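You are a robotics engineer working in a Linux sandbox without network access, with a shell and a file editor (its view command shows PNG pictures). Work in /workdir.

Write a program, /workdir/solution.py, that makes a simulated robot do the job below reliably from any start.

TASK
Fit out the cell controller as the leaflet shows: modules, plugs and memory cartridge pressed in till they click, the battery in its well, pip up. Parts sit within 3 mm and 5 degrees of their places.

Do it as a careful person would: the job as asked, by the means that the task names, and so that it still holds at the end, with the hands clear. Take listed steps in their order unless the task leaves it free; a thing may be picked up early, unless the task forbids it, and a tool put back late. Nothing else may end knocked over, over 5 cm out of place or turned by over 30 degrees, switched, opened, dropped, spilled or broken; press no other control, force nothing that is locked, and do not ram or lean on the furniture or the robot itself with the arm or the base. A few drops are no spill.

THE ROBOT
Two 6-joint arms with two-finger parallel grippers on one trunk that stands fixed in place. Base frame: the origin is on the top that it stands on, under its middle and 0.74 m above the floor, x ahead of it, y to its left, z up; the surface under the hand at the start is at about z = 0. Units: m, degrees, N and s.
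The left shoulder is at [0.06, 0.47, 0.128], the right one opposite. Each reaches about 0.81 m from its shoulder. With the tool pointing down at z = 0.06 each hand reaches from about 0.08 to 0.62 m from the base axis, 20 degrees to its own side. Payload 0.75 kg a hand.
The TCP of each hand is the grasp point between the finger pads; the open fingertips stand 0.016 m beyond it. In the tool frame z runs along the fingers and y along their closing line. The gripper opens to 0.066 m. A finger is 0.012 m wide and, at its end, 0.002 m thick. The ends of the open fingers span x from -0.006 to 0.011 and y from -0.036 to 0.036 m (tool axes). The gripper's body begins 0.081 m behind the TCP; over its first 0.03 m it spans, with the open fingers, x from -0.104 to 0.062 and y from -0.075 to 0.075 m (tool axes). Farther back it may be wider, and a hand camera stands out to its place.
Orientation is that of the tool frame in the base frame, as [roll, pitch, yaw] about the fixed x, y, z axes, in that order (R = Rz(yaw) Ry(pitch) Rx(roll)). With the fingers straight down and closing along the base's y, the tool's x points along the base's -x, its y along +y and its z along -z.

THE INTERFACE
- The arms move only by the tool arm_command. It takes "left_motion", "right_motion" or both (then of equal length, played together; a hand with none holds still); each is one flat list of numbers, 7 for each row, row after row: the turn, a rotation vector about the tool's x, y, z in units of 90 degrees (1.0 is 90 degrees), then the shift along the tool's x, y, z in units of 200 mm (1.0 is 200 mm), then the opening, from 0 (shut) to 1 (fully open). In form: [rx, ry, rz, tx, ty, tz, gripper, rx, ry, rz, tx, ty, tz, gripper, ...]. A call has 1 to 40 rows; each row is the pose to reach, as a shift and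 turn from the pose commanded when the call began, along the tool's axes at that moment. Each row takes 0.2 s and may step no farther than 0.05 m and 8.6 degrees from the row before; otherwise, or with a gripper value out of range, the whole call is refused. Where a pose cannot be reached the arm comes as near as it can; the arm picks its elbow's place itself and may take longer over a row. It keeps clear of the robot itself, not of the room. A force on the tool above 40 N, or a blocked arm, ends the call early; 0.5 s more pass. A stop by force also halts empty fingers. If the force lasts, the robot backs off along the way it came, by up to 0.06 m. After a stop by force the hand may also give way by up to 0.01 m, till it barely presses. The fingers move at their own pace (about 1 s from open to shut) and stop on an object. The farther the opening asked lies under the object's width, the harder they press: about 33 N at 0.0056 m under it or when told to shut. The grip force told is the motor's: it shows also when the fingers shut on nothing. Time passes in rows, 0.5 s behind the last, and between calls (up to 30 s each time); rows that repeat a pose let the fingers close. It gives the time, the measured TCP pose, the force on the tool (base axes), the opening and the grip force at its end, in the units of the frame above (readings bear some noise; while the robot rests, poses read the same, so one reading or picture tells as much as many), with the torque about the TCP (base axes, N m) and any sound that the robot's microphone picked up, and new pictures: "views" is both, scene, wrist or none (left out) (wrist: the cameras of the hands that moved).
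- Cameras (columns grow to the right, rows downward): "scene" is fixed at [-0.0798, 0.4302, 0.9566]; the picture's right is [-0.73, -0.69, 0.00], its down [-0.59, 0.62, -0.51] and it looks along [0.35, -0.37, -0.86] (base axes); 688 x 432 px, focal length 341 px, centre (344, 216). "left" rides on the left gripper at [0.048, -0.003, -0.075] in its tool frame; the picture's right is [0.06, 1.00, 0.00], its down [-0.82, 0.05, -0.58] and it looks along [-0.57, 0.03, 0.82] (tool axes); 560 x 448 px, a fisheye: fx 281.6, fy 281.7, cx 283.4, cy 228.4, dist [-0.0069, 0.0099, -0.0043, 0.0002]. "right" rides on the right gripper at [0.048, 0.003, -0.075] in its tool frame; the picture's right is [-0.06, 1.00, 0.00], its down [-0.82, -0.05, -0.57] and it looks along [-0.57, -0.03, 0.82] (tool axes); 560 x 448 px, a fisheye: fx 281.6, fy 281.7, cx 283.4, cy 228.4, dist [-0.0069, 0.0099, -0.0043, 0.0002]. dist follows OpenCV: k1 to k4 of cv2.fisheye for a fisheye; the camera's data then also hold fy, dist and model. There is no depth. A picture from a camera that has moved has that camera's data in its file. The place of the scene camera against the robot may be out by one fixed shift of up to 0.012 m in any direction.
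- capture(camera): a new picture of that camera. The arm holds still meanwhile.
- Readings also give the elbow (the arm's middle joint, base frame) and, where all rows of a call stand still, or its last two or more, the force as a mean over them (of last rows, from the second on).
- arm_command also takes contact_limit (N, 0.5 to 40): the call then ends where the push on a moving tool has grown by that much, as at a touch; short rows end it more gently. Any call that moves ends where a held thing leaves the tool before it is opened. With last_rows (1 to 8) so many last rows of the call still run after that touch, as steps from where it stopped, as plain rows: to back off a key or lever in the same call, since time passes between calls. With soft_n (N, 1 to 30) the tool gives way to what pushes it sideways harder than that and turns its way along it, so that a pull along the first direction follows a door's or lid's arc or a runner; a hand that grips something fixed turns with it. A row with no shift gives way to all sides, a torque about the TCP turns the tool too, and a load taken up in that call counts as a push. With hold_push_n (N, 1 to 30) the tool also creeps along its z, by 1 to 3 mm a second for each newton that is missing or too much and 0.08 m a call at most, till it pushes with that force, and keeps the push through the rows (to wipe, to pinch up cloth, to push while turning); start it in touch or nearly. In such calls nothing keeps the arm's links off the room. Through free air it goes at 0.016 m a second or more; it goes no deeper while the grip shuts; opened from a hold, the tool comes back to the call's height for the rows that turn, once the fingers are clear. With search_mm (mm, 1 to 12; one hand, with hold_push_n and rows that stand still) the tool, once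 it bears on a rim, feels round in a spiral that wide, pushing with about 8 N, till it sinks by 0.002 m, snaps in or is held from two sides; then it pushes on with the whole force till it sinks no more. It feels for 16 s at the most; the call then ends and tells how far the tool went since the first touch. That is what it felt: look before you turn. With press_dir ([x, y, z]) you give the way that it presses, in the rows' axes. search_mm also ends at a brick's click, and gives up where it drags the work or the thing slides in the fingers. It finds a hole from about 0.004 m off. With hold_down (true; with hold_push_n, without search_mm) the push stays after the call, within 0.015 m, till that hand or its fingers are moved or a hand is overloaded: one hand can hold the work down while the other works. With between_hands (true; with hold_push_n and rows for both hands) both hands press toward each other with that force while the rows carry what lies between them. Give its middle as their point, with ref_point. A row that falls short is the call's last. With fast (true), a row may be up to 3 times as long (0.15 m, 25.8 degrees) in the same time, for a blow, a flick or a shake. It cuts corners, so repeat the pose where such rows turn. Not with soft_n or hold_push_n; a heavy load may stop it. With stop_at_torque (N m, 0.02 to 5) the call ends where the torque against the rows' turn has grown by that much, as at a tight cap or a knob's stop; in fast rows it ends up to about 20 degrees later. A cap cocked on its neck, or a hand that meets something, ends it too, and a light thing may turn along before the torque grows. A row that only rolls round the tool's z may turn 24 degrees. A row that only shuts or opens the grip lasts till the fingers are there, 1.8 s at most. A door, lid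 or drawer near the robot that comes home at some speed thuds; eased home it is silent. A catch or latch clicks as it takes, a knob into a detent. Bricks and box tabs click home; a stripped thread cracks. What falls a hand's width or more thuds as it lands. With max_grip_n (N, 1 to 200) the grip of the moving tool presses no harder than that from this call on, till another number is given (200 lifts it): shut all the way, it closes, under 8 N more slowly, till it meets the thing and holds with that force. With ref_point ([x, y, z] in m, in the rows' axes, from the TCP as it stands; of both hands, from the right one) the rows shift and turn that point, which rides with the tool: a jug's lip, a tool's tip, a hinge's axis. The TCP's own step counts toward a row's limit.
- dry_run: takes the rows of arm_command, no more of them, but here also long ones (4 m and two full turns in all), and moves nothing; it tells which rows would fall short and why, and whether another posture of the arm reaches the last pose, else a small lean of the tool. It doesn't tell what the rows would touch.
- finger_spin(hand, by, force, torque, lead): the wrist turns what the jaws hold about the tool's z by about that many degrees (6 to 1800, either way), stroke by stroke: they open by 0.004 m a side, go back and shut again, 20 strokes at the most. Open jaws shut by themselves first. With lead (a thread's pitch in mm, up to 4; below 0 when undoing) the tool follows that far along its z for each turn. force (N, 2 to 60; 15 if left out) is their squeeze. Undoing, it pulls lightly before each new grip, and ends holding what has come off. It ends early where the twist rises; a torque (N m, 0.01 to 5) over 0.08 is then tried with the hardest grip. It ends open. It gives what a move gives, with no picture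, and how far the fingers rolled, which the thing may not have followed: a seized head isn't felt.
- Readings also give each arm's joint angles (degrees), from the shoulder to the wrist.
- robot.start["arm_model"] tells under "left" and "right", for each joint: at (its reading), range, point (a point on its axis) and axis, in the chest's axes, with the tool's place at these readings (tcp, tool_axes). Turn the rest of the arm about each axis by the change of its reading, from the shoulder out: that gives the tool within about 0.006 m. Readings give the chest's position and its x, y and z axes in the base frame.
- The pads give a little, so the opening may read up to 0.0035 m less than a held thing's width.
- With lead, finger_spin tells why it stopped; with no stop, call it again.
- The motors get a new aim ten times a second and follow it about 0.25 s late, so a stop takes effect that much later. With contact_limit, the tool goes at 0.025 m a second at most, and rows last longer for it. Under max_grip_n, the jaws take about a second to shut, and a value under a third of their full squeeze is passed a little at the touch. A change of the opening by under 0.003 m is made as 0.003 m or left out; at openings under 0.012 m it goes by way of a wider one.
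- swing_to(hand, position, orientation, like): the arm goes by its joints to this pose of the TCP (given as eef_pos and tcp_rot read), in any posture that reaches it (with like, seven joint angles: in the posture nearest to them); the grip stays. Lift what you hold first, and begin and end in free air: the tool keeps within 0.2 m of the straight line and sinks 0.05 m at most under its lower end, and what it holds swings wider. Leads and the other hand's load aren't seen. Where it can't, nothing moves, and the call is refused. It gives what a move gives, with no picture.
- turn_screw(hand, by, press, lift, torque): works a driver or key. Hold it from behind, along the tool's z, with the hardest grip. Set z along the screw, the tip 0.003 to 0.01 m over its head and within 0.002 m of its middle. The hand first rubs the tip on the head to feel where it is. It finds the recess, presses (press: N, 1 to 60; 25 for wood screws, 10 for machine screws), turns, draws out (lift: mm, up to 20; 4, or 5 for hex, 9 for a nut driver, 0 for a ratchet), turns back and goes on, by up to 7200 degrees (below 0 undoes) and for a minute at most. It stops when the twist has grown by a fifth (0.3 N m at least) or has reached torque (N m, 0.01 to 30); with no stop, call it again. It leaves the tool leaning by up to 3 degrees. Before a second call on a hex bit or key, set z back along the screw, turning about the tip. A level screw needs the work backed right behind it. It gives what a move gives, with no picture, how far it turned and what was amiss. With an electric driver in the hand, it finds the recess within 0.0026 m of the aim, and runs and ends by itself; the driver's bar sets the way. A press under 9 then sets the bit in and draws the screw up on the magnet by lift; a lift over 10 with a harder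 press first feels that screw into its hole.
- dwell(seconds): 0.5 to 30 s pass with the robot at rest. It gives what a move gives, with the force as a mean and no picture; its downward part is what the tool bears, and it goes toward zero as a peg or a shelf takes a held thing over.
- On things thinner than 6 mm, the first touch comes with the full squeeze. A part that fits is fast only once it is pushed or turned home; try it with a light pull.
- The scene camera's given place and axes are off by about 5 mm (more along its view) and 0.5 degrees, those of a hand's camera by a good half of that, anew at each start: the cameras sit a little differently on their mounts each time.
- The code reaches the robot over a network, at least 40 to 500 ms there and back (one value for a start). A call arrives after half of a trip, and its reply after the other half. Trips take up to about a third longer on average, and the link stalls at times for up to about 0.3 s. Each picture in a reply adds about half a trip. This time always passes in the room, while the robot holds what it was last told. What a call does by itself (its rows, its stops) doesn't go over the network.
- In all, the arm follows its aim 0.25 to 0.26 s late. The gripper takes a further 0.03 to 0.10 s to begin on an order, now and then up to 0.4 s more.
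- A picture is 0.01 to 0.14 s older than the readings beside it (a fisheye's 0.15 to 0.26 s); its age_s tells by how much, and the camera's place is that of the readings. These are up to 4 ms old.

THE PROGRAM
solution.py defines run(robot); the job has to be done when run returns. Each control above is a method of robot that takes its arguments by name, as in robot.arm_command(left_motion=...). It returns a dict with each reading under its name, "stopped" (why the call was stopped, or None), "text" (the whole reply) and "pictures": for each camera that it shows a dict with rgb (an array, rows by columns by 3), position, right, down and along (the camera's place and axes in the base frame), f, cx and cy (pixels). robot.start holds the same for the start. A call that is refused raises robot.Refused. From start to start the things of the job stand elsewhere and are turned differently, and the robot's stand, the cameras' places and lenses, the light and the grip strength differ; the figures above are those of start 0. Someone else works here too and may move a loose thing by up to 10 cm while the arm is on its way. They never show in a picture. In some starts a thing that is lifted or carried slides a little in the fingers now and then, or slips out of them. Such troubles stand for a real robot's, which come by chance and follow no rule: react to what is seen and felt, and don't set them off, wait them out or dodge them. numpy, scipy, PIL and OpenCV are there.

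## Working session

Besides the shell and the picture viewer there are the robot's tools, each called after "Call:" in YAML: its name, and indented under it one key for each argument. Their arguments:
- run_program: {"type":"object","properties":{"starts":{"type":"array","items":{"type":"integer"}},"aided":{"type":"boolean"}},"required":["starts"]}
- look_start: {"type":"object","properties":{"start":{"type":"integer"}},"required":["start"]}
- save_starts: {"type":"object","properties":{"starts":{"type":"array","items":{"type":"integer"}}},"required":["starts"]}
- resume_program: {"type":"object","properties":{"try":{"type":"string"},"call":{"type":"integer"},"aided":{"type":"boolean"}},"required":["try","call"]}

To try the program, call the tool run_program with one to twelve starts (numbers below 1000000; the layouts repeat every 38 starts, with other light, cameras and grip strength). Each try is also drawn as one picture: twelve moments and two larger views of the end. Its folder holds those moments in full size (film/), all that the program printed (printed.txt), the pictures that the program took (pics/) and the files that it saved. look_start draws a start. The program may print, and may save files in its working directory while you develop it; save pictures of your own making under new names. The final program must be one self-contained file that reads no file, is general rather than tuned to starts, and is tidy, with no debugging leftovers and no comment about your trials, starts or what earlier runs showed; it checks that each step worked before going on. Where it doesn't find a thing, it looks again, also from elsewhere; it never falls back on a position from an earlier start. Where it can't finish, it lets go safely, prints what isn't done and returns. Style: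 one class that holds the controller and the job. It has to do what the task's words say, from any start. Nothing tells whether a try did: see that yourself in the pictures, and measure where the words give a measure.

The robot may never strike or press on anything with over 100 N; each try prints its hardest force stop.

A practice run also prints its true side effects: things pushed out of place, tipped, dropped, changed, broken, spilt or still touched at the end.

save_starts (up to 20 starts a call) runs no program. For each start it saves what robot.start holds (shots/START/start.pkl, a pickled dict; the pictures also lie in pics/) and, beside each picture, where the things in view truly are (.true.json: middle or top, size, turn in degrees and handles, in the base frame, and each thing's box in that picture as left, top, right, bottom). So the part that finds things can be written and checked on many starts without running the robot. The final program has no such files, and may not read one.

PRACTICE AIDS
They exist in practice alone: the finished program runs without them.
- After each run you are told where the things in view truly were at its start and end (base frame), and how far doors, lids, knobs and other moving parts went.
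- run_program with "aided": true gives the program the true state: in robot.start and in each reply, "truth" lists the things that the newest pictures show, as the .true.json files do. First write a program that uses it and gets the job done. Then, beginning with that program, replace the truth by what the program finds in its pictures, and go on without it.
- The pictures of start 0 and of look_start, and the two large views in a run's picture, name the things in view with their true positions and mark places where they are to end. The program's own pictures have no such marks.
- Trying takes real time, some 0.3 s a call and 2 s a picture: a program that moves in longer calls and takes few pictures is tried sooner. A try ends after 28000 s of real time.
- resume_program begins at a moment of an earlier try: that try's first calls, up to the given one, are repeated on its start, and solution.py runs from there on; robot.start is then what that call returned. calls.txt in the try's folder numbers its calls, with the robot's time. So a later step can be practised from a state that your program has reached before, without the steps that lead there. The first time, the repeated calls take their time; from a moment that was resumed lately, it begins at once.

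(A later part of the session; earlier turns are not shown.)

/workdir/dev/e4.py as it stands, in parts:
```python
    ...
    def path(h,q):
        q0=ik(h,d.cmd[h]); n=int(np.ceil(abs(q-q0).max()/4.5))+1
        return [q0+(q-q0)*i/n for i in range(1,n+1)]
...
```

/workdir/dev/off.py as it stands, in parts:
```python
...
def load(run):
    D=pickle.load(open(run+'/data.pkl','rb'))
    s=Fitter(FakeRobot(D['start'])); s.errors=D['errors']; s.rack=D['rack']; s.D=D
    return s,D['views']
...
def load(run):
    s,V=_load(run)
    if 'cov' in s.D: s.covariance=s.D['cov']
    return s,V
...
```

Call:
run_program:
  starts: [304,305,306,307,308,309,310,311,312,313,314,315]

```text
start 304: the program ran to its end; ended at 1404 s after 658 calls; force stops 0; side effects: none; picture: runs/032_start304/film.png
truly, at the start (base frame, m): backup battery middle [0.47, 0.346, 0.013], turned 126.0 degrees; power module middle [0.181, 0.007, 0.022], turned -87.0 degrees; processor module middle [0.365, 0.306, 0.022], turned -152.0 degrees; input module middle [0.076, 0.302, 0.013], turned -165.0 degrees; output module middle [0.178, -0.238, 0.013], turned -92.0 degrees; analogue module middle [0.195, -0.33, 0.013], turned 157.0 degrees; safety module middle [0.431, -0.408, 0.013], turned -116.0 degrees; blue terminal plug middle [0.389, -0.287, 0.007], turned 132.0 degrees; red terminal plug middle [0.312, -0.299, 0.007], turned 101.0 degrees; green terminal plug middle [0.329, -0.358, 0.007], turned 161.0 degrees; yellow terminal plug middle [0.539, -0.246, 0.007], turned 106.0 degrees; orange supply plug middle [0.242, 0.211, 0.007], turned 87.0 degrees; memory cartridge middle [0.305, 0.217, 0.006], turned 34.0 degrees; leaflet middle [0.556, 0.091, 0.133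], turned -86.0 degrees
truly, at the end (base frame, m): backup battery middle [0.288, 0.057, 0.075], turned 97.0 degrees; power module middle [0.295, 0.117, 0.041], turned -90.0 degrees; processor module middle [0.295, 0.067, 0.041], turned -90.0 degrees; input module middle [0.295, 0.027, 0.041], turned -90.0 degrees; output module middle [0.295, -0.003, 0.041], turned -90.0 degrees; analogue module middle [0.295, -0.035, 0.041], turned -90.0 degrees; safety module middle [0.295, -0.065, 0.041], turned -90.0 degrees; blue terminal plug middle [0.289, 0.027, 0.072], turned -90.0 degrees; red terminal plug middle [0.289, -0.004, 0.072], turned -90.0 degrees; green terminal plug middle [0.289, -0.035, 0.072], turned -89.0 degrees; yellow terminal plug middle [0.289, -0.065, 0.072], turned -90.0 degrees; orange supply plug middle [0.287, 0.116, 0.072], turned -90.0 degrees; memory cartridge middle [0.288, 0.077, 0.075], turned -90.0 degrees
A step with the output module has not worked: stopped in row 6 (right hand): the held thing left the tool; the commanded pose is now the measured one.
A step with the output module has not worked: the grip has missed.
A step with the output module has not worked: the grip has missed.
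All parts are fitted.

start 305: the program ran to its end; ended at 1547 s after 624 calls; force stops 0; side effects: none; picture: runs/032_start305/film.png
truly, at the start (base frame, m): backup battery middle [0.118, 0.17, 0.013], turned -84.0 degrees; power module middle [0.35, 0.156, 0.022], turned -74.0 degrees; processor module middle [0.43, 0.332, 0.022], turned -140.0 degrees; input module middle [0.284, 0.252, 0.013], turned 108.0 degrees; output module middle [0.287, -0.261, 0.013], turned 150.0 degrees; analogue module middle [0.407, -0.375, 0.013], turned 20.0 degrees; safety module middle [0.401, -0.189, 0.013], turned 74.0 degrees; blue terminal plug middle [0.393, -0.273, 0.007], turned 173.0 degrees; red terminal plug middle [0.253, 0.133, 0.007], turned 151.0 degrees; green terminal plug middle [0.124, -0.351, 0.007], turned -166.0 degrees; yellow terminal plug middle [0.329, -0.464, 0.007], turned -9.0 degrees; orange supply plug middle [0.358, 0.282, 0.007], turned 57.0 degrees; memory cartridge middle [0.183, 0.244, 0.006], turned 109.0 degrees; leaflet middle [0.569, -0.033, 0.133], turned -92.0 degrees
truly, at the end (base frame, m): backup battery middle [0.288, -0.042, 0.075], turned -83.0 degrees; power module middle [0.295, 0.016, 0.041], turned -90.0 degrees; processor module middle [0.295, -0.032, 0.041], turned -90.0 degrees; input module middle [0.295, -0.073, 0.041], turned -90.0 degrees; output module middle [0.295, -0.103, 0.041], turned -90.0 degrees; analogue module middle [0.295, -0.135, 0.041], turned -90.0 degrees; safety module middle [0.295, -0.166, 0.041], turned -90.0 degrees; blue terminal plug middle [0.289, -0.073, 0.072], turned -90.0 degrees; red terminal plug middle [0.289, -0.103, 0.072], turned -90.0 degrees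; green terminal plug middle [0.289, -0.135, 0.072], turned -90.0 degrees; yellow terminal plug middle [0.289, -0.166, 0.072], turned -90.0 degrees; orange supply plug middle [0.287, 0.016, 0.072], turned -90.0 degrees; memory cartridge middle [0.288, -0.022, 0.075], turned -90.0 degrees
A step with the memory cartridge has not worked: the arm has fallen short.
All parts are fitted.

start 306: the program ran to its end; ended at 1316 s after 601 calls; force stops 0; side effects: none; picture: runs/032_start306/film.png
truly, at the start (base frame, m): backup battery middle [0.318, 0.112, 0.013], turned 52.0 degrees; power module middle [0.174, 0.329, 0.022], turned 76.0 degrees; processor module middle [0.376, 0.261, 0.022], turned 107.0 degrees; input module middle [0.169, 0.166, 0.013], turned 52.0 degrees; output module middle [0.423, -0.143, 0.013], turned -88.0 degrees; analogue module middle [0.23, -0.472, 0.013], turned 140.0 degrees; safety module middle [0.375, -0.401, 0.013], turned 133.0 degrees; blue terminal plug middle [0.313, -0.305, 0.007], turned -163.0 degrees; red terminal plug middle [0.413, -0.027, 0.007], turned 63.0 degrees; green terminal plug middle [0.41, -0.23, 0.007], turned 128.0 degrees; yellow terminal plug middle [0.314, -0.251, 0.007], turned -99.0 degrees; orange supply plug middle [0.398, 0.076, 0.007], turned -7.0 degrees; memory cartridge middle [0.383, 0.184, 0.006], turned 65.0 degrees; leaflet middle [0.617, -0.064, 0.133], turned -78.0 degrees
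truly, at the end (base frame, m): backup battery middle [0.288, -0.043, 0.075], turned 52.0 degrees; power module middle [0.295, 0.017, 0.041], turned -90.0 degrees; processor module middle [0.295, -0.032, 0.041], turned -90.0 degrees; input module middle [0.295, -0.072, 0.041], turned -90.0 degrees; output module middle [0.295, -0.103, 0.041], turned -90.0 degrees; analogue module middle [0.295, -0.134, 0.041], turned -90.0 degrees; safety module middle [0.295, -0.165, 0.041], turned -90.0 degrees; blue terminal plug middle [0.289, -0.072, 0.072], turned -90.0 degrees; red terminal plug middle [0.289, -0.103, 0.072], turned -90.0 degrees; green terminal plug middle [0.289, -0.135, 0.072], turned -89.0 degrees; yellow terminal plug middle [0.289, -0.165, 0.072], turned -89.0 degrees; orange supply plug middle [0.287, 0.017, 0.072], turned -90.0 degrees; memory cartridge middle [0.288, -0.022, 0.075], turned -89.0 degrees
A step with the analogue module has not worked: something has been moved.
All parts are fitted.

start 307: the program ran to its end; ended at 1328 s after 627 calls; force stops 0; side effects: none; picture: runs/032_start307/film.png
truly, at the start (base frame, m): backup battery middle [0.381, 0.391, 0.013], turned -153.0 degrees; power module middle [0.279, 0.297, 0.022], turned 109.0 degrees; processor module middle [0.093, -0.086, 0.022], turned 22.0 degrees; input module middle [0.164, 0.03, 0.013], turned 102.0 degrees; output module middle [0.142, -0.341, 0.013], turned 12.0 degrees; analogue module middle [0.301, -0.401, 0.013], turned -29.0 degrees; safety module middle [0.191, -0.088, 0.013], turned -107.0 degrees; blue terminal plug middle [0.39, -0.132, 0.007], turned 126.0 degrees; red terminal plug middle [0.225, -0.304, 0.007],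 turned 95.0 degrees; green terminal plug middle [0.563, -0.405, 0.007], turned 51.0 degrees; yellow terminal plug middle [0.436, -0.432, 0.007], turned -150.0 degrees; orange supply plug middle [0.386, 0.021, 0.007], turned 123.0 degrees; memory cartridge middle [0.304, 0.208, 0.006], turned -65.0 degrees; leaflet middle [0.554, 0.01, 0.133], turned -86.0 degrees
truly, at the end (base frame, m): backup battery middle [0.288, -0.042, 0.075], turned 82.0 degrees; power module middle [0.295, 0.017, 0.041], turned -90.0 degrees; processor module middle [0.295, -0.032, 0.041], turned -90.0 degrees; input module middle [0.295, -0.072, 0.041], turned -90.0 degrees; output module middle [0.295, -0.103, 0.041], turned -90.0 degrees; analogue module middle [0.295, -0.134, 0.041], turned -90.0 degrees; safety module middle [0.295, -0.165, 0.041], turned -90.0 degrees; blue terminal plug middle [0.289, -0.072, 0.072], turned -90.0 degrees; red terminal plug middle [0.289, -0.104, 0.072], turned -90.0 degrees; green terminal plug middle [0.289, -0.135, 0.072], turned -90.0 degrees; yellow terminal plug middle [0.289, -0.165, 0.072], turned -90.0 degrees; orange supply plug middle [0.287, 0.017, 0.072], turned -90.0 degrees; memory cartridge middle [0.288, -0.023, 0.075], turned -90.0 degrees
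A step with the backup battery has not worked: something has been moved.
All parts are fitted.

start 308: the program ran to its end; ended at 1351 s after 649 calls; force stops 0; side effects: none; picture: runs/032_start308/film.png
truly, at the start (base frame, m): backup battery middle [0.181, 0.121, 0.013], turned 48.0 degrees; power module middle [0.533, 0.41, 0.022], turned -153.0 degrees; processor module middle [0.1, 0.333, 0.022], turned 12.0 degrees; input module middle [0.347, 0.334, 0.013], turned -6.0 degrees; output module middle [0.18, -0.028, 0.013], turned -95.0 degrees; analogue module middle [0.434, 0.05, 0.013], turned 103.0 degrees; safety module middle [0.421, 0.153, 0.013], turned -16.0 degrees; blue terminal plug middle [0.242, -0.215, 0.007], turned -16.0 degrees; red terminal plug middle [0.387, -0.047, 0.007], turned -95.0 degrees; green terminal plug middle [0.303, -0.158, 0.007], turned -82.0 degrees; yellow terminal plug middle [0.209, -0.16, 0.007], turned -107.0 degrees; orange supply plug middle [0.268, 0.484, 0.007], turned 48.0 degrees; memory cartridge middle [0.186, 0.311, 0.006], turned 13.0 degrees; leaflet middle [0.605, -0.035, 0.133], turned -88.0 degrees
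truly, at the end (base frame, m): backup battery middle [0.288, 0.057, 0.075], turned 48.0 degrees; power module middle [0.295, 0.117, 0.041], turned -90.0 degrees; processor module middle [0.295, 0.068, 0.041], turned -90.0 degrees; input module middle [0.295, 0.028, 0.041], turned -90.0 degrees; output module middle [0.295, -0.003, 0.041], turned -90.0 degrees; analogue module middle [0.295, -0.035, 0.041], turned -90.0 degrees; safety module middle [0.295, -0.066, 0.041], turned -90.0 degrees; blue terminal plug middle [0.289, 0.028, 0.072], turned -90.0 degrees; red terminal plug middle [0.289, -0.003, 0.072], turned -90.0 degrees; green terminal plug middle [0.289, -0.035, 0.072], turned -90.0 degrees; yellow terminal plug middle [0.289, -0.066, 0.072], turned -89.0 degrees; orange supply plug middle [0.287, 0.117, 0.072], turned -90.0 degrees; memory cartridge middle [0.288, 0.078, 0.075], turned -90.0 degrees
A step with the input module has not worked: something has been moved.
A step with the memory cartridge has not worked: the grip has missed.
All parts are fitted.

start 309: the program ran to its end; ended at 1300 s after 599 calls; force stops 0; side effects: none; picture: runs/032_start309/film.png
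truly, at the start (base frame, m): backup battery middle [0.088, 0.287, 0.013], turned -122.0 degrees; power module middle [0.281, 0.18, 0.022], turned -28.0 degrees; processor module middle [0.414, 0.406, 0.022], turned -83.0 degrees; input module middle [0.235, 0.362, 0.013], turned -105.0 degrees; output module middle [0.034, -0.214, 0.013], turned -109.0 degrees; analogue module middle [0.295, -0.104, 0.013], turned -23.0 degrees; safety module middle [0.229, 0.079, 0.013], turned 161.0 degrees; blue terminal plug middle [0.158, -0.229, 0.007], turned 76.0 degrees; red terminal plug middle [0.201, -0.334, 0.007], turned -5.0 degrees; green terminal plug middle [0.252, -0.23, 0.007], turned 122.0 degrees; yellow terminal plug middle [0.283, 0.017, 0.007], turned -106.0 degrees; orange supply plug middle [0.235, 0.002, 0.007], turned -102.0 degrees; memory cartridge middle [0.151, 0.222, 0.006], turned -64.0 degrees; leaflet middle [0.457, 0.083, 0.133], turned -88.0 degrees
truly, at the end (base frame, m): backup battery middle [0.138, 0.058, 0.075], turned -127.0 degrees; power module middle [0.145, 0.117, 0.041], turned -90.0 degrees; processor module middle [0.145, 0.068, 0.041], turned -90.0 degrees; input module middle [0.145, 0.027, 0.041], turned -90.0 degrees; output module middle [0.145, -0.004, 0.041], turned -90.0 degrees; analogue module middle [0.145, -0.035, 0.041], turned -90.0 degrees; safety module middle [0.145, -0.066, 0.041], turned -90.0 degrees; blue terminal plug middle [0.139, 0.027, 0.072], turned -90.0 degrees; red terminal plug middle [0.139, -0.004, 0.072], turned -90.0 degrees; green terminal plug middle [0.139, -0.035, 0.072], turned -90.0 degrees; yellow terminal plug middle [0.139, -0.066, 0.072], turned -90.0 degrees; orange supply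 plug middle [0.137, 0.117, 0.072], turned -90.0 degrees; memory cartridge middle [0.138, 0.078, 0.075], turned -89.0 degrees
All parts are fitted.

start 310: the program ran to its end; ended at 1366 s after 630 calls; force stops 0; side effects: none; picture: runs/032_start310/film.png
truly, at the start (base frame, m): backup battery middle [0.152, 0.271, 0.013], turned 20.0 degrees; power module middle [0.221, 0.402, 0.022], turned -61.0 degrees; processor module middle [0.071, 0.286, 0.022], turned -12.0 degrees; input module middle [0.31, 0.434, 0.013], turned -75.0 degrees; output module middle [0.119, -0.28, 0.013], turned 67.0 degrees; analogue module middle [0.001, -0.128, 0.013], turned 157.0 degrees; safety module middle [0.265, 0.027, 0.013], turned 157.0 degrees; blue terminal plug middle [0.273, -0.142, 0.007], turned 117.0 degrees; red terminal plug middle [0.212, -0.231, 0.007], turned -65.0 degrees; green terminal plug middle [0.306, -0.212, 0.007], turned 19.0 degrees; yellow terminal plug middle [0.159, -0.137, 0.007], turned -140.0 degrees; orange supply plug middle [0.142, 0.34, 0.007], turned -138.0 degrees; memory cartridge middle [0.274, 0.205, 0.006], turned -8.0 degrees; leaflet middle [0.457, 0.168, 0.133], turned -95.0 degrees
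truly, at the end (base frame, m): backup battery middle [0.135, 0.108, 0.077], turned -8.0 degrees; power module middle [0.145, 0.166, 0.041], turned -90.0 degrees; processor module middle [0.145, 0.118, 0.041], turned -90.0 degrees; input module middle [0.145, 0.077, 0.041], turned -90.0 degrees; output module middle [0.145, 0.046, 0.041], turned -90.0 degrees; analogue module middle [0.145, 0.016, 0.041], turned -90.0 degrees; safety module middle [0.145, -0.016, 0.041], turned -90.0 degrees; blue terminal plug middle [0.139, 0.077, 0.072], turned -90.0 degrees; red terminal plug middle [0.139, 0.046, 0.072], turned -90.0 degrees; green terminal plug middle [0.139, 0.015, 0.072], turned -90.0 degrees; yellow terminal plug middle [0.139, -0.016, 0.072], turned -90.0 degrees; orange supply plug middle [0.137, 0.166, 0.072], turned -90.0 degrees; memory cartridge middle [0.137, 0.128, 0.076], turned -90.0 degrees; leaflet middle [0.457, 0.168, 0.133], turned -95.0 degrees
A step with the processor module has not worked: something has been moved.
All parts are fitted.

start 311: the program ran to its end; ended at 1880 s after 525 calls; force stops 0; side effects: none; picture: runs/032_start311/film.png
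truly, at the start (base frame, m): backup battery middle [0.439, 0.298, 0.013], turned -90.0 degrees; power module middle [0.415, 0.119, 0.022], turned -12.0 degrees; processor module middle [0.177, 0.29, 0.022], turned 52.0 degrees; input module middle [0.255, 0.469, 0.013], turned 174.0 degrees; output module middle [0.366, -0.235, 0.013], turned 102.0 degrees; analogue module middle [0.269, -0.185, 0.013], turned -96.0 degrees; safety module middle [0.119, -0.299, 0.013], turned -100.0 degrees; blue terminal plug middle [0.396, -0.388, 0.007], turned -102.0 degrees; red terminal plug middle [0.419, -0.061, 0.007], turned -137.0 degrees; green terminal plug middle [0.091, -0.14, 0.007], turned 28.0 degrees; yellow terminal plug middle [0.164, 0.032, 0.007], turned -127.0 degrees; orange supply plug middle [0.29, 0.274, 0.007], turned -148.0 degrees; memory cartridge middle [0.103, 0.139, 0.006], turned 22.0 degrees; leaflet middle [0.612, 0.053, 0.133], turned -80.0 degrees
truly, at the end (base frame, m): backup battery middle [0.288, 0.058, 0.075], turned 89.0 degrees; power module middle [0.295, 0.117, 0.041], turned -90.0 degrees; processor module middle [0.295, 0.068, 0.041], turned -90.0 degrees; input module middle [0.295, 0.027, 0.041], turned -90.0 degrees; output module middle [0.295, -0.004, 0.041], turned -90.0 degrees; analogue module middle [0.295, -0.034, 0.041], turned -90.0 degrees; safety module middle [0.295, -0.065, 0.041], turned -90.0 degrees; blue terminal plug middle [0.396, -0.388, 0.007], turned -102.0 degrees; red terminal plug middle [0.419, -0.061, 0.007], turned -137.0 degrees; green terminal plug middle [0.091, -0.14, 0.007], turned 28.0 degrees; yellow terminal plug middle [0.164, 0.032, 0.007], turned -127.0 degrees; orange supply plug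 middle [0.29, 0.274, 0.007], turned -148.0 degrees; memory cartridge middle [0.103, 0.139, 0.006], turned 22.0 degrees
A step with the power module has not worked: not found: processor module, input module, backup battery.
A step with the input module has not worked: it faces the other way.
A step with the backup battery has not worked: it has not gone home.
A step with the backup battery has not worked: no grip is free.
A step with the backup battery has not worked: no grip is free.
A step with the backup battery has not worked: the grip has missed.
A step with the backup battery has not worked: no grip is free.
A step with the backup battery has not worked: no grip is free.
A step with the backup battery has not worked: no grip is free.
A step with the backup battery has not worked: no grip is free.
A step with the backup battery has not worked: no grip is free.
A step with the backup battery has not worked: no grip is free.
A step with the backup battery has not worked: no grip is free.
A step with the backup battery has not worked: no grip is free.
A step with the backup battery has not worked: no grip is free.
Stopped, since no grip is free.
Not fitted: backup battery, orange supply plug, memory cartridge, blue terminal plug, red terminal plug, green terminal plug, yellow terminal plug

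start 312: the program ran to its end; ended at 1524 s after 679 calls; force stops 1, the hardest at 40 N; side effects: none; picture: runs/032_start312/film.png
truly, at the start (base frame, m): backup battery middle [0.14, 0.181, 0.013], turned -172.0 degrees; power module middle [0.451, 0.457, 0.022], turned 26.0 degrees; processor module middle [0.375, 0.212, 0.022], turned -157.0 degrees; input module middle [0.41, 0.326, 0.013], turned 154.0 degrees; output module middle [0.11, -0.052, 0.013], turned -80.0 degrees; analogue module middle [0.211, -0.298, 0.013], turned -45.0 degrees; safety module middle [0.325, -0.248, 0.013], turned 163.0 degrees; blue terminal plug middle [0.328, 0.061, 0.007], turned 58.0 degrees; red terminal plug middle [0.379, -0.133, 0.007], turned -82.0 degrees; green terminal plug middle [0.377, -0.335, 0.007], turned -18.0 degrees; yellow terminal plug middle [0.296, -0.413, 0.007], turned 12.0 degrees; orange supply plug middle [0.081, 0.217, 0.007], turned -152.0 degrees; memory cartridge middle [0.167, 0.266, 0.006], turned 102.0 degrees; leaflet middle [0.556, 0.035, 0.133], turned -97.0 degrees
truly, at the end (base frame, m): backup battery middle [0.238, 0.057, 0.075], turned -170.0 degrees; power module middle [0.245, 0.116, 0.041], turned -90.0 degrees; processor module middle [0.245, 0.067, 0.041], turned -90.0 degrees; input module middle [0.245, 0.027, 0.041], turned -90.0 degrees; output module middle [0.245, -0.004, 0.041], turned -90.0 degrees; analogue module middle [0.245, -0.035, 0.041], turned -90.0 degrees; safety module middle [0.245, -0.066, 0.041], turned -90.0 degrees; blue terminal plug middle [0.239, 0.027, 0.072], turned -90.0 degrees; red terminal plug middle [0.239, -0.004, 0.072], turned -90.0 degrees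; green terminal plug middle [0.239, -0.035, 0.072], turned -90.0 degrees; yellow terminal plug middle [0.239, -0.066, 0.072], turned -90.0 degrees; orange supply plug middle [0.237, 0.117, 0.072], turned -90.0 degrees; memory cartridge middle [0.238, 0.078, 0.075], turned -90.0 degrees
A step with the processor module has not worked: something has been moved.
A step with the input module has not worked: it has slid in the fingers.
A step with the input module has not worked: something is in the way.
All parts are fitted.

start 313: the program ran to its end; ended at 1190 s after 586 calls; force stops 0; side effects: none; picture: runs/032_start313/film.png
truly, at the start (base frame, m): backup battery middle [0.467, 0.135, 0.013], turned -82.0 degrees; power module middle [0.383, 0.469, 0.022], turned 62.0 degrees; processor module middle [0.147, 0.314, 0.022], turned -168.0 degrees; input module middle [0.277, 0.249, 0.013], turned 15.0 degrees; output module middle [0.23, -0.27, 0.013], turned 170.0 degrees; analogue module middle [0.426, -0.425, 0.013], turned 72.0 degrees; safety module middle [0.166, -0.178, 0.013], turned 96.0 degrees; blue terminal plug middle [0.214, -0.351, 0.007], turned -22.0 degrees; red terminal plug middle [0.428, -0.307, 0.007], turned 93.0 degrees; green terminal plug middle [0.429, -0.195, 0.007], turned 178.0 degrees; yellow terminal plug middle [0.151, -0.048, 0.007], turned 95.0 degrees; orange supply plug middle [0.453, 0.025, 0.007], turned -175.0 degrees; memory cartridge middle [0.401, -0.001, 0.006], turned 72.0 degrees; leaflet middle [0.614, 0.043, 0.133], turned -85.0 degrees
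truly, at the end (base frame, m): backup battery middle [0.288, 0.058, 0.075], turned -22.0 degrees; power module middle [0.295, 0.116, 0.041], turned -90.0 degrees; processor module middle [0.295, 0.067, 0.041], turned -90.0 degrees; input module middle [0.295, 0.027, 0.041], turned -90.0 degrees; output module middle [0.295, -0.003, 0.041], turned -90.0 degrees; analogue module middle [0.295, -0.035, 0.041], turned -90.0 degrees; safety module middle [0.295, -0.066, 0.041], turned -90.0 degrees; blue terminal plug middle [0.289, 0.026, 0.073], turned -90.0 degrees; red terminal plug middle [0.289, -0.004, 0.072], turned -90.0 degrees; green terminal plug middle [0.289, -0.035, 0.072], turned -90.0 degrees; yellow terminal plug middle [0.289, -0.066, 0.072], turned -90.0 degrees; orange supply plug middle [0.287, 0.116, 0.072], turned -90.0 degrees; memory cartridge middle [0.288, 0.077, 0.075], turned -90.0 degrees
A step with the input module has not worked: something has been moved.
All parts are fitted.

start 314: the program ran to its end; ended at 1418 s after 669 calls; force stops 0; side effects: none; picture: runs/032_start314/film.png
truly, at the start (base frame, m): backup battery middle [0.457, 0.371, 0.013], turned -71.0 degrees; power module middle [0.242, 0.514, 0.022], turned -160.0 degrees; processor module middle [0.188, 0.176, 0.022], turned 169.0 degrees; input module middle [0.161, 0.308, 0.013], turned -139.0 degrees; output module middle [0.329, -0.153, 0.013], turned -154.0 degrees; analogue module middle [0.213, -0.397, 0.013], turned -19.0 degrees; safety module middle [0.163, 0.007, 0.013], turned 132.0 degrees; blue terminal plug middle [0.24, -0.128, 0.007], turned 111.0 degrees; red terminal plug middle [0.423, 0.179, 0.007], turned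 30.0 degrees; green terminal plug middle [0.485, -0.243, 0.007], turned 26.0 degrees; yellow terminal plug middle [0.26, -0.27, 0.007], turned -66.0 degrees; orange supply plug middle [0.199, 0.096, 0.007], turned -12.0 degrees; memory cartridge middle [0.358, 0.238, 0.006], turned -66.0 degrees; leaflet middle [0.61, 0.072, 0.133], turned -85.0 degrees
truly, at the end (base frame, m): backup battery middle [0.288, 0.108, 0.075], turned -56.0 degrees; power module middle [0.295, 0.167, 0.041], turned -90.0 degrees; processor module middle [0.295, 0.118, 0.041], turned -90.0 degrees; input module middle [0.295, 0.077, 0.041], turned -90.0 degrees; output module middle [0.295, 0.046, 0.041], turned -90.0 degrees; analogue module middle [0.295, 0.016, 0.041], turned -90.0 degrees; safety module middle [0.295, -0.015, 0.041], turned -90.0 degrees; blue terminal plug middle [0.289, 0.077, 0.072], turned -90.0 degrees; red terminal plug middle [0.289, 0.046, 0.072], turned -90.0 degrees; green terminal plug middle [0.289, 0.016, 0.072], turned -89.0 degrees; yellow terminal plug middle [0.289, -0.015, 0.072], turned -90.0 degrees; orange supply plug middle [0.287, 0.167, 0.072], turned -90.0 degrees; memory cartridge middle [0.288, 0.128, 0.075], turned -89.0 degrees
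A step with the blue terminal plug has not worked: the arm has fallen short.
All parts are fitted.

start 315: the program ran to its end; ended at 1622 s after 679 calls; force stops 0; side effects: none; picture: runs/032_start315/film.png
truly, at the start (base frame, m): backup battery middle [0.333, 0.131, 0.013], turned -150.0 degrees; power module middle [0.3, 0.208, 0.022], turned -79.0 degrees; processor module middle [0.409, -0.002, 0.022], turned -12.0 degrees; input module middle [0.13, 0.053, 0.013], turned -92.0 degrees; output module middle [0.415, -0.257, 0.013], turned 9.0 degrees; analogue module middle [0.081, -0.239, 0.013], turned -15.0 degrees; safety module middle [0.182, -0.079, 0.013], turned -34.0 degrees; blue terminal plug middle [0.241, -0.324, 0.007], turned -123.0 degrees; red terminal plug middle [0.29, -0.368, 0.007], turned 177.0 degrees; green terminal plug middle [0.205, -0.167, 0.007], turned 36.0 degrees; yellow terminal plug middle [0.338, -0.301, 0.007], turned 36.0 degrees; orange supply plug middle [0.449, 0.262, 0.007], turned -134.0 degrees; memory cartridge middle [0.426, -0.106, 0.006], turned 19.0 degrees; leaflet middle [0.611, -0.131, 0.133], turned -103.0 degrees
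truly, at the end (base frame, m): backup battery middle [0.288, -0.042, 0.075], turned -149.0 degrees; power module middle [0.295, 0.017, 0.041], turned -90.0 degrees; processor module middle [0.295, -0.032, 0.041], turned -90.0 degrees; input module middle [0.295, -0.072, 0.041], turned -90.0 degrees; output module middle [0.295, -0.103, 0.041], turned -90.0 degrees; analogue module middle [0.295, -0.134, 0.041], turned -90.0 degrees; safety module middle [0.295, -0.165, 0.041], turned -90.0 degrees; blue terminal plug middle [0.289, -0.072, 0.072], turned -90.0 degrees; red terminal plug middle [0.289, -0.103, 0.072], turned -90.0 degrees; green terminal plug middle [0.289, -0.134, 0.072], turned -90.0 degrees; yellow terminal plug middle [0.289, -0.165, 0.072], turned -90.0 degrees; orange supply plug middle [0.287, 0.016, 0.072], turned -90.0 degrees; memory cartridge middle [0.288, -0.023, 0.075], turned -90.0 degrees
A step with the input module has not worked: it has slid in the fingers.
A step with the analogue module has not worked: it has slid in the fingers.
All parts are fitted.
```

```bash
cd /workdir; ls runs/032_start310/pics | grep png | wc -l; ls runs/032_start310/film; grep -n "heard" runs/032_start310/calls.txt | head -20; head -c 1500 runs/032_start310/calls.txt; cat dev/off.py | head -60
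```

```text
248
00_0s.png
01_50s.png
02_95s.png
03_161s.png
04_232s.png
05_330s.png
06_461s.png
07_640s.png
08_834s.png
09_1038s.png
10_1214s.png
11_1366s.png
1 0.8 s swing_to
2 2.8 s arm_command
3 3.7 s swing_to
4 5.8 s arm_command
5 10.8 s arm_command
6 14.6 s arm_command
7 17.3 s arm_command
8 19.6 s dry_run
9 28.4 s arm_command
10 29.7 s arm_command
11 30.6 s dry_run
12 37.5 s arm_command
13 38.2 s dry_run
14 41.0 s arm_command
15 41.8 s dry_run
16 49.9 s arm_command
17 50.6 s dry_run
18 53.5 s arm_command
19 54.5 s dry_run
20 63.2 s arm_command
21 65.2 s arm_command
22 65.9 s dry_run
23 68.0 s arm_command
24 68.6 s dry_run
25 70.9 s arm_command
26 75.5 s arm_command
27 75.8 s dry_run
28 80.8 s arm_command
29 81.5 s dry_run
30 87.5 s arm_command
31 88.0 s dry_run
32 91.0 s arm_command
33 91.6 s dry_run
34 94.7 s arm_command
35 95.5 s dry_run
36 98.8 s arm_command
37 99.7 s dry_run
38 104.8 s arm_command
39 105.5 s dry_run
40 108.8 s arm_command
41 109.5 s dry_run
42 112.6 s arm_command
43 113.4 s dry_run
44 116.9 s arm_command
45 119.0 s dry_run
46 121.7 s arm_command
47 123.7 s dry_run
48 127.0 s arm_command
49 128.5 s dry_run
50 132.6 s arm_command
51 136.5 s arm_command
52 136.8 s dry_run
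53 138.7 s arm_command
54 140.4 s dry_run
55 143.3 s arm_command
56 144.6 s dry_run
57 146.7 s arm_command
58 147.3 s dry_run
59 149.3 s arm_command
60 150.2 s dry_run
61 152.2 s arm_command
62 153.0 s dry_run
63 158.6 s arm_command
64 160.2 s dry_run
65 160.5 s dry_run
66 164.9 s arm_command
67 167.4 s arm_command
68 169.2 s arm_command
69 171.2 s arm_command
70 178.9 s arm_command
71 181.4 s arm_command
72 182.7 s arm_command
73 184.8 s aimport sys, pickle, time, glob, json
SRC=sorted(glob.glob('/workdir/src/*.py'))
exec(''.join(open(f).read() for f in SRC))
np.set_printoptions(precision=3, suppress=True, linewidth=200)
class FakeRobot:
    def __init__(s,start): s.start=start
def load(run):
    D=pickle.load(open(run+'/data.pkl','rb'))
    s=Fitter(FakeRobot(D['start'])); s.errors=D['errors']; s.rack=D['rack']; s.D=D
    return s,D['views']
def save(name,rgb): cv2.imwrite(name,np.ascontiguousarray(np.clip(rgb,0,255).astype(np.uint8)[...,::-1]))
def grid(im,xs,ys,step,label=2):
    im=np.ascontiguousarray(np.clip(im,0,255).astype(np.uint8))
    for k in range(int(np.ceil(min(xs)/step)),int(max(xs)/step)+1):
        c=int(np.argmin(abs(xs-k*step))); im[::3,c]=(255,255,0) if k else (255,0,0)
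        if k%label==0: cv2.putText(im,'%d'%round(k*step*1000),(c-8,10),0,.33,(255,255,255))
    for k in range(int(np.ceil(min(ys)/step)),int(max(ys)/step)+1):
        c=int(np.argmin(abs(ys-k*step))); im[c,::3]=(255,255,0) if k else (255,0,0)
        if k%label==0: cv2.putText(im,'%d'%round(k*step*1000),(0,c+3),0,.33,(255,255,255))
    return im
def ready(s,v):
    v=dict(v); v['smooth']=cv2.GaussianBlur(v['rgb'].astype(np.float32),(0,0),0.7); v['open']=s.unhidden(v); return v
_load=load
def load(run):
    s,V=_load(run)
    if 'cov' in s.D: s.covariance=s.D['cov']
    return s,V
PAL={'table':(0,110,110),'grey':(170,170,170),'blue':(40,90,255),'red':(255,30,30),'green':(40,220,40),'yellow':(255,255,0),'purple':(190,60,255),'orange':(255,150,0)}
def classim(s,v):
    m=s.colours(v); return sum(m[k][...,None]*np.array(PAL[k]) for k in m if k in PAL)
def crop(s,v,n,T,size=150,rgb=None,edges=None):
    M=inv(s.camera(v))@T; c=s.project(v,M[:3,3]); r=1.15*np.linalg.norm(HALF[n])*v['f']/np.linalg.norm(M[:3,3])+3
    S=size/(2*r); A=np.array([[S,0,size/2-S*c[0]],[0,S,size/2-S*c[1]]])
    im=cv2.warpAffine(v['rgb'] if rgb is None else rgb,A,(size,size),flags=cv2.INTER_CUBIC)
    E=s.part_edges(n,inv(M)[:3,3]) if edges is None else edges
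    for u,e in zip(s.project(v,apply(M,E[:,:3]))*S+A[:,2],E):
        cv2.circle(im,np.int32(u*16),10,(255,255,255) if e[2]>0 else (255,0,255),-1,cv2.LINE_AA,4)
    return np.ascontiguousarray(im[::-1,::-1])
def sheet(ims,cols,name='tmp/m.png'):
    ims=list(ims)+[ims[0]*0]*(-len(ims)%cols); save(name,np.vstack([np.hstack(ims[i:i+cols]) for i in range(0,len(ims),cols)]))
def restore(s,v):
    v=dict(v); v['rgb']=cv2.imdecode(v['jpg'],1)
    s.errors=v['errors']; s.rack=v['rack']; s.leaflet=v['leaflet']; s.where=dict(v['where']); s.fitted=list(v['fitted']); s.load=v['load']; s.grip=v['grip']; s.first_grip=v['first_grip']; s.grip_score=v.get('grip_score',0); s.table_colour=dict(v['table']); s.tumbled=set(v['tumbled'])
    h=v['hand']; s.reading[h]=v['reading']; s.lash[h]=np.zeros(6); s.working=h
    s.reply=dict(s.reply); s.reply[h+'_grip_width']=v['width']
    v=ready(s,v); s.picture=lambda hand: v
    return v
def at(V,n): return [v for v in V if v['n']<=n][-1]
Fitter.note=lambda s,*a: print(*a) if getattr(s,'loud',0) else None
Fitter.note_pose=lambda s,tag,n,T: s.note(tag,n,None if T is None else T[:3,3])
Fitter.note_grip=lambda s,h,a,b: setattr(s,'gs',(a,b))
```

View /workdir/runs/032_start310/film.png

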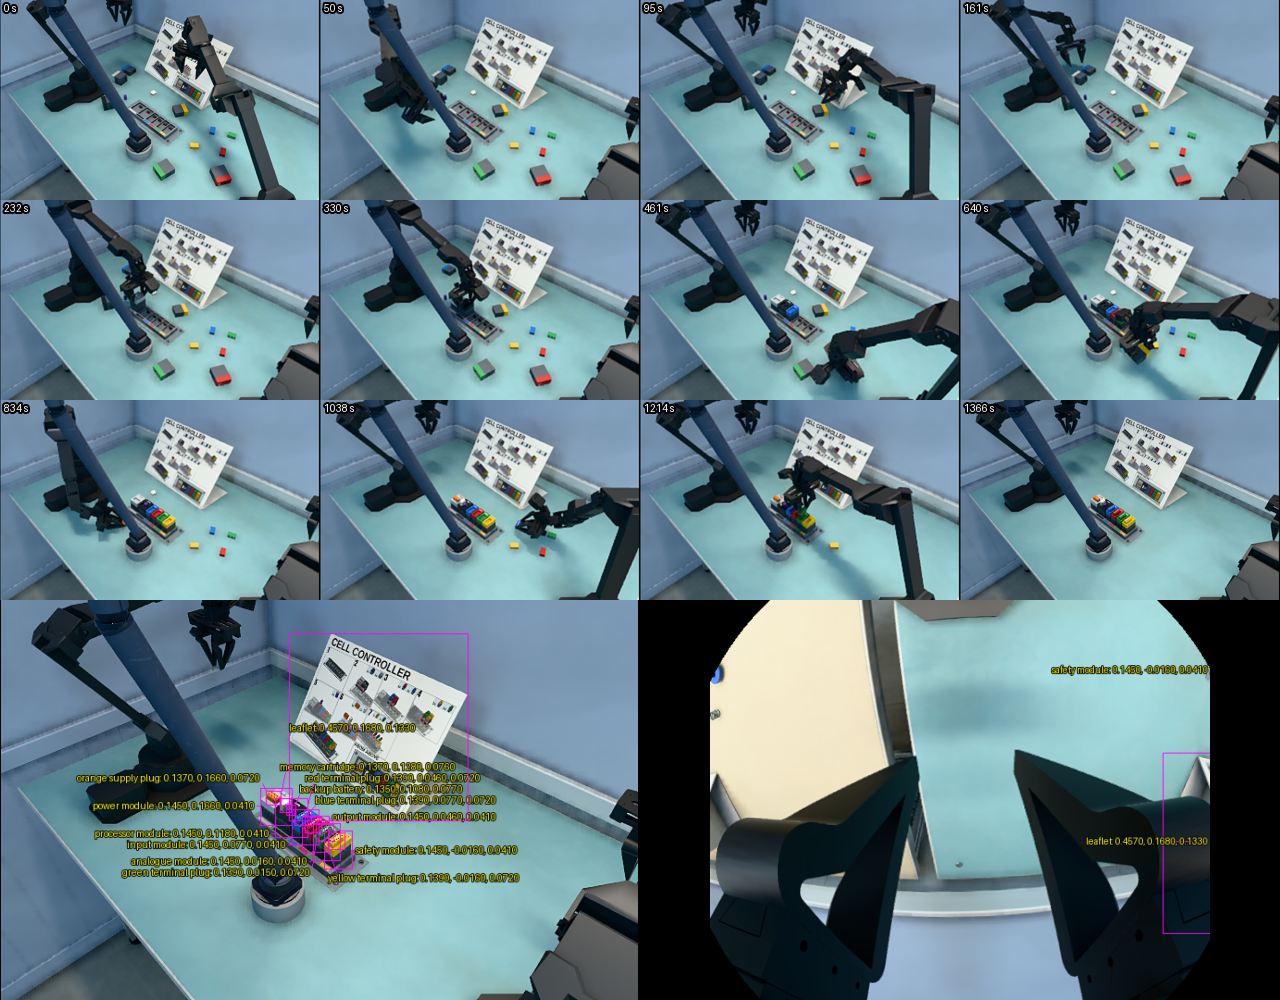

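```bash
cd /workdir; awk '$2>690 && $2<900' runs/032_start310/calls.txt | tr '\n' ';'; echo; ls runs/032_start310/pics | grep png | tr '\n' ' ' | cut -c1500-3200; cat runs/032_start310/pics/$(ls runs/032_start310/pics | grep json | tail -1)
```

```text
303 691.7 s arm_command;304 694.0 s arm_command;305 696.5 s arm_command;306 699.0 s arm_command;307 702.2 s arm_command;308 703.3 s arm_command;309 704.4 s arm_command;310 705.5 s arm_command;311 706.6 s arm_command;312 707.8 s arm_command;313 708.9 s arm_command;314 710.0 s arm_command;315 710.9 s swing_to;316 712.0 s arm_command;317 713.3 s arm_command;318 715.3 s arm_command;319 720.4 s arm_command;320 720.8 s dry_run;321 723.8 s arm_command;322 724.3 s dry_run;323 724.5 s dry_run;324 727.3 s arm_command;325 729.6 s arm_command;326 730.9 s arm_command;327 733.0 s arm_command;328 736.3 s arm_command;329 738.4 s arm_command;330 740.7 s arm_command;331 743.3 s arm_command;332 745.8 s arm_command;333 748.4 s arm_command;334 751.0 s arm_command;335 753.5 s arm_command;336 755.6 s arm_command;337 756.9 s arm_command;338 758.2 s arm_command;339 759.5 s arm_command;340 761.3 s arm_command;341 763.0 s arm_command;342 765.3 s arm_command;343 767.8 s arm_command;344 770.4 s arm_command;345 772.5 s arm_command;346 773.8 s arm_command;347 775.1 s arm_command;348 776.4 s arm_command;349 777.7 s arm_command;350 779.1 s arm_command;351 780.4 s arm_command;352 782.3 s arm_command;353 783.0 s dry_run;354 785.9 s arm_command;355 788.4 s dry_run;356 788.6 s dry_run;357 792.2 s arm_command;358 793.9 s arm_command;359 796.0 s arm_command;360 797.3 s arm_command;361 799.3 s arm_command;362 803.0 s arm_command;363 805.4 s arm_command;364 806.7 s arm_command;365 808.6 s arm_command;366 812.2 s dry_run;367 812.5 s dry_run;368 820.0 s arm_command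;369 822.1 s arm_command;370 823.6 s arm_command;371 825.7 s arm_command;372 832.0 s arm_command;373 834.4 s arm_command;374 835.9 s arm_command;375 837.9 s arm_command;376 838.2 s dry_run;377 838.5 s dry_run;378 846.5 s arm_command;379 848.7 s arm_command;380 849.8 s arm_command;381 851.1 s arm_command;382 853.1 s arm_command;383 862.1 s arm_command;384 864.3 s arm_command;385 866.6 s arm_command;386 869.2 s arm_command;387 871.8 s arm_command;388 874.4 s arm_command;389 877.6 s arm_command;390 878.7 s arm_command;391 879.8 s arm_command;392 880.9 s arm_command;393 882.0 s arm_command;394 883.1 s arm_command;395 884.2 s arm_command;396 885.3 s arm_command;397 886.5 s arm_command;398 887.6 s arm_command;399 888.5 s swing_to;400 889.6 s arm_command;401 890.9 s arm_command;402 892.9 s arm_command;403 893.2 s dry_run;404 895.5 s arm_command;405 898.5 s dry_run;406 898.8 s dry_run;
ght.png 331_right.png 334_right.png 335_right.png 336_right.png 342_right.png 345_right.png 346_right.png 347_right.png 349_right.png 350_right.png 351_right.png 364_right.png 367_left.png 370_left.png 372_left.png 373_left.png 374_left.png 376_left.png 377_left.png 378_left.png 379_left.png 380_left.png 382_left.png 387_left.png 389_left.png 390_left.png 391_left.png 399_left.png 401_left.png 404_left.png 406_left.png 408_left.png 409_left.png 410_left.png 416_left.png 418_left.png 419_left.png 420_left.png 427_left.png 430_left.png 431_left.png 432_left.png 434_left.png 435_left.png 436_left.png 437_left.png 452_left.png 454_left.png 457_left.png 460_left.png 461_left.png 462_left.png 468_left.png 472_left.png 473_left.png 474_left.png 480_left.png 482_left.png 483_left.png 484_left.png 486_left.png 487_left.png 488_left.png 490_left.png 491_left.png 492_left.png 493_left.png 506_left.png 509_right.png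 512_right.png 514_right.png 515_right.png 516_right.png 523_right.png 525_right.png 526_right.png 527_right.png 529_right.png 531_right.png 532_right.png 533_right.png 535_right.png 536_right.png 550_right.png 552_right.png 555_right.png 557_right.png 558_right.png 559_right.png 565_right.png 567_right.png 568_right.png 569_right.png 571_right.png 572_right.png 574_right.png 575_right.png 590_right.png 592_right.png 595_right.png 597_right.png 598_right.png 599_right.png 605_right.png 607_right.png 608_right.png 609_right.png 612_right.png 614_right.png 615_right.png 616_right.png 617_right.png 618_right.png 631_right.png 633_right.png 636_right.png 638_right.png 639_right.png 640_right.png 647_right.png 649_right.png 650_right.png 651_right.png 657_right.png 659_right.png
{"position": [0.1349, -0.0635, 0.2049], "right": [-0.99, 0.1336, 0.0466], "down": [0.1359, 0.8064, 0.5755], "along": [0.0393, 0.5761, -0.8164], "f": 281.6, "cx": 283.4, "cy": 228.4, "fy": 281.7, "dist": [-0.0069, 0.0099, -0.0043, 0.0002], "model": "fisheye", "age_s": 0.191}
```

```bash
cd /workdir; cat > dev/pc.py <<'E'
# usage: pc.py RUN x y z half_mm n0 n1 [cols] -> crops of wrist pictures around a base-frame point
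import sys,glob,json,os,cv2,numpy as np
run=sys.argv[1]; P=np.array(list(map(float,sys.argv[2:5]))); half=float(sys.argv[5])/1000; n0,n1=map(int,sys.argv[6:8]); cols=int(sys.argv[8]) if len(sys.argv)>8 else 5
ims=[]
for f in sorted(glob.glob(run+'/pics/*.json')):
    n=int(os.path.basename(f).split('_')[0])
    if not n0<=n<=n1 or 'scene' in f or 'true' in f: continue
    c=json.load(open(f)); R=np.array([c['right'],c['down'],c['along']]); p=R@(P-c['position'])
    r=np.hypot(*p[:2]); a=np.arctan2(r,p[2])
    if a>1.0 or np.linalg.norm(p)>0.3: continue
    u=p[:2]/r*a*c['f']+(c['cx'],c['cy']); s=128/(half/np.linalg.norm(p)*c['f'])
    im=cv2.warpAffine(cv2.imread(f[:-4]+'png'),np.array([[s,0,128-s*u[0]],[0,s,128-s*u[1]]]),(256,256),flags=cv2.INTER_CUBIC)
    im=np.ascontiguousarray(im[::-1,::-1]); cv2.putText(im,os.path.basename(f)[:-5],(3,12),0,.45,(0,255,255)); ims.append(im)
ims+=[ims[0]*0]*(-len(ims)%cols)
cv2.imwrite('tmp/m.png',np.vstack([np.hstack(ims[i:i+cols]) for i in range(0,len(ims),cols)])); print(len(ims))
E
python3 dev/pc.py runs/032_start310 0.138 0.108 0.075 40 372 392
```

```text
15
```

View /workdir/tmp/m.png

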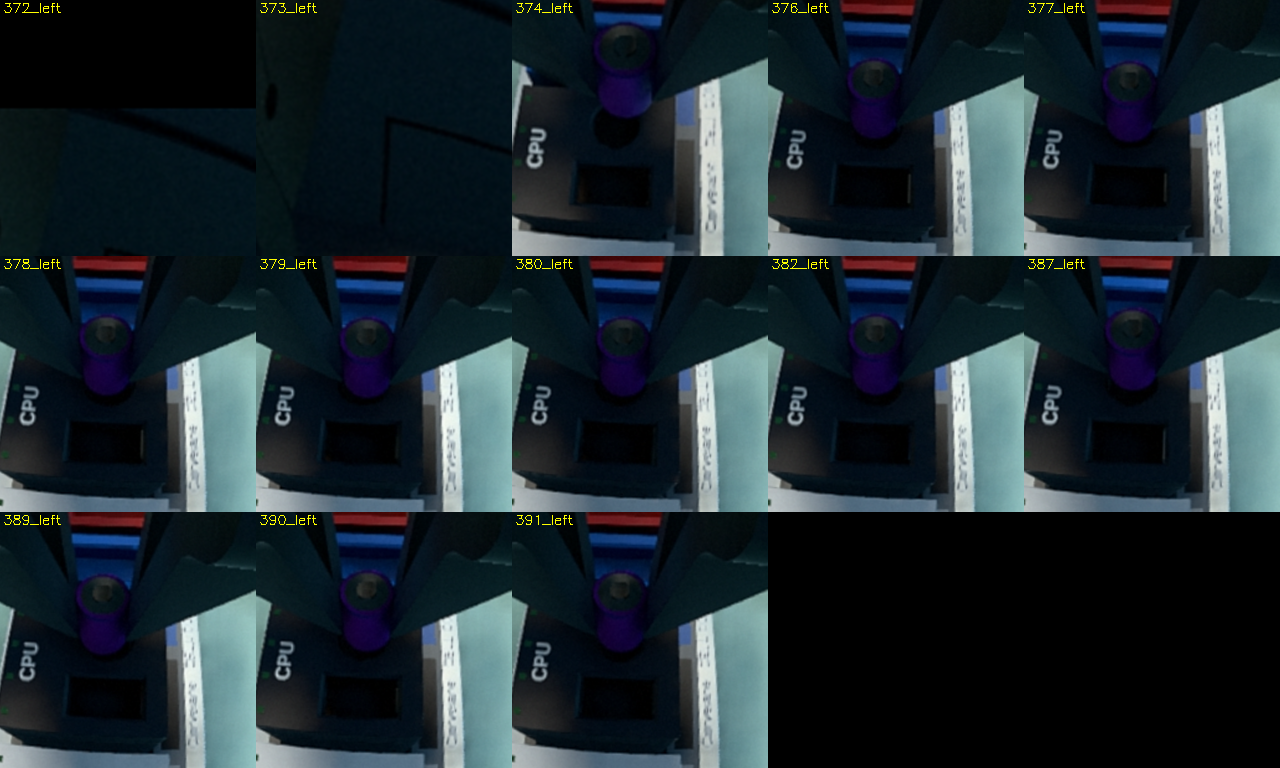

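```bash
cd /workdir; python3 dev/pc.py runs/032_start310 0.138 0.115 0.075 35 395 560 5
```

```text
30
```

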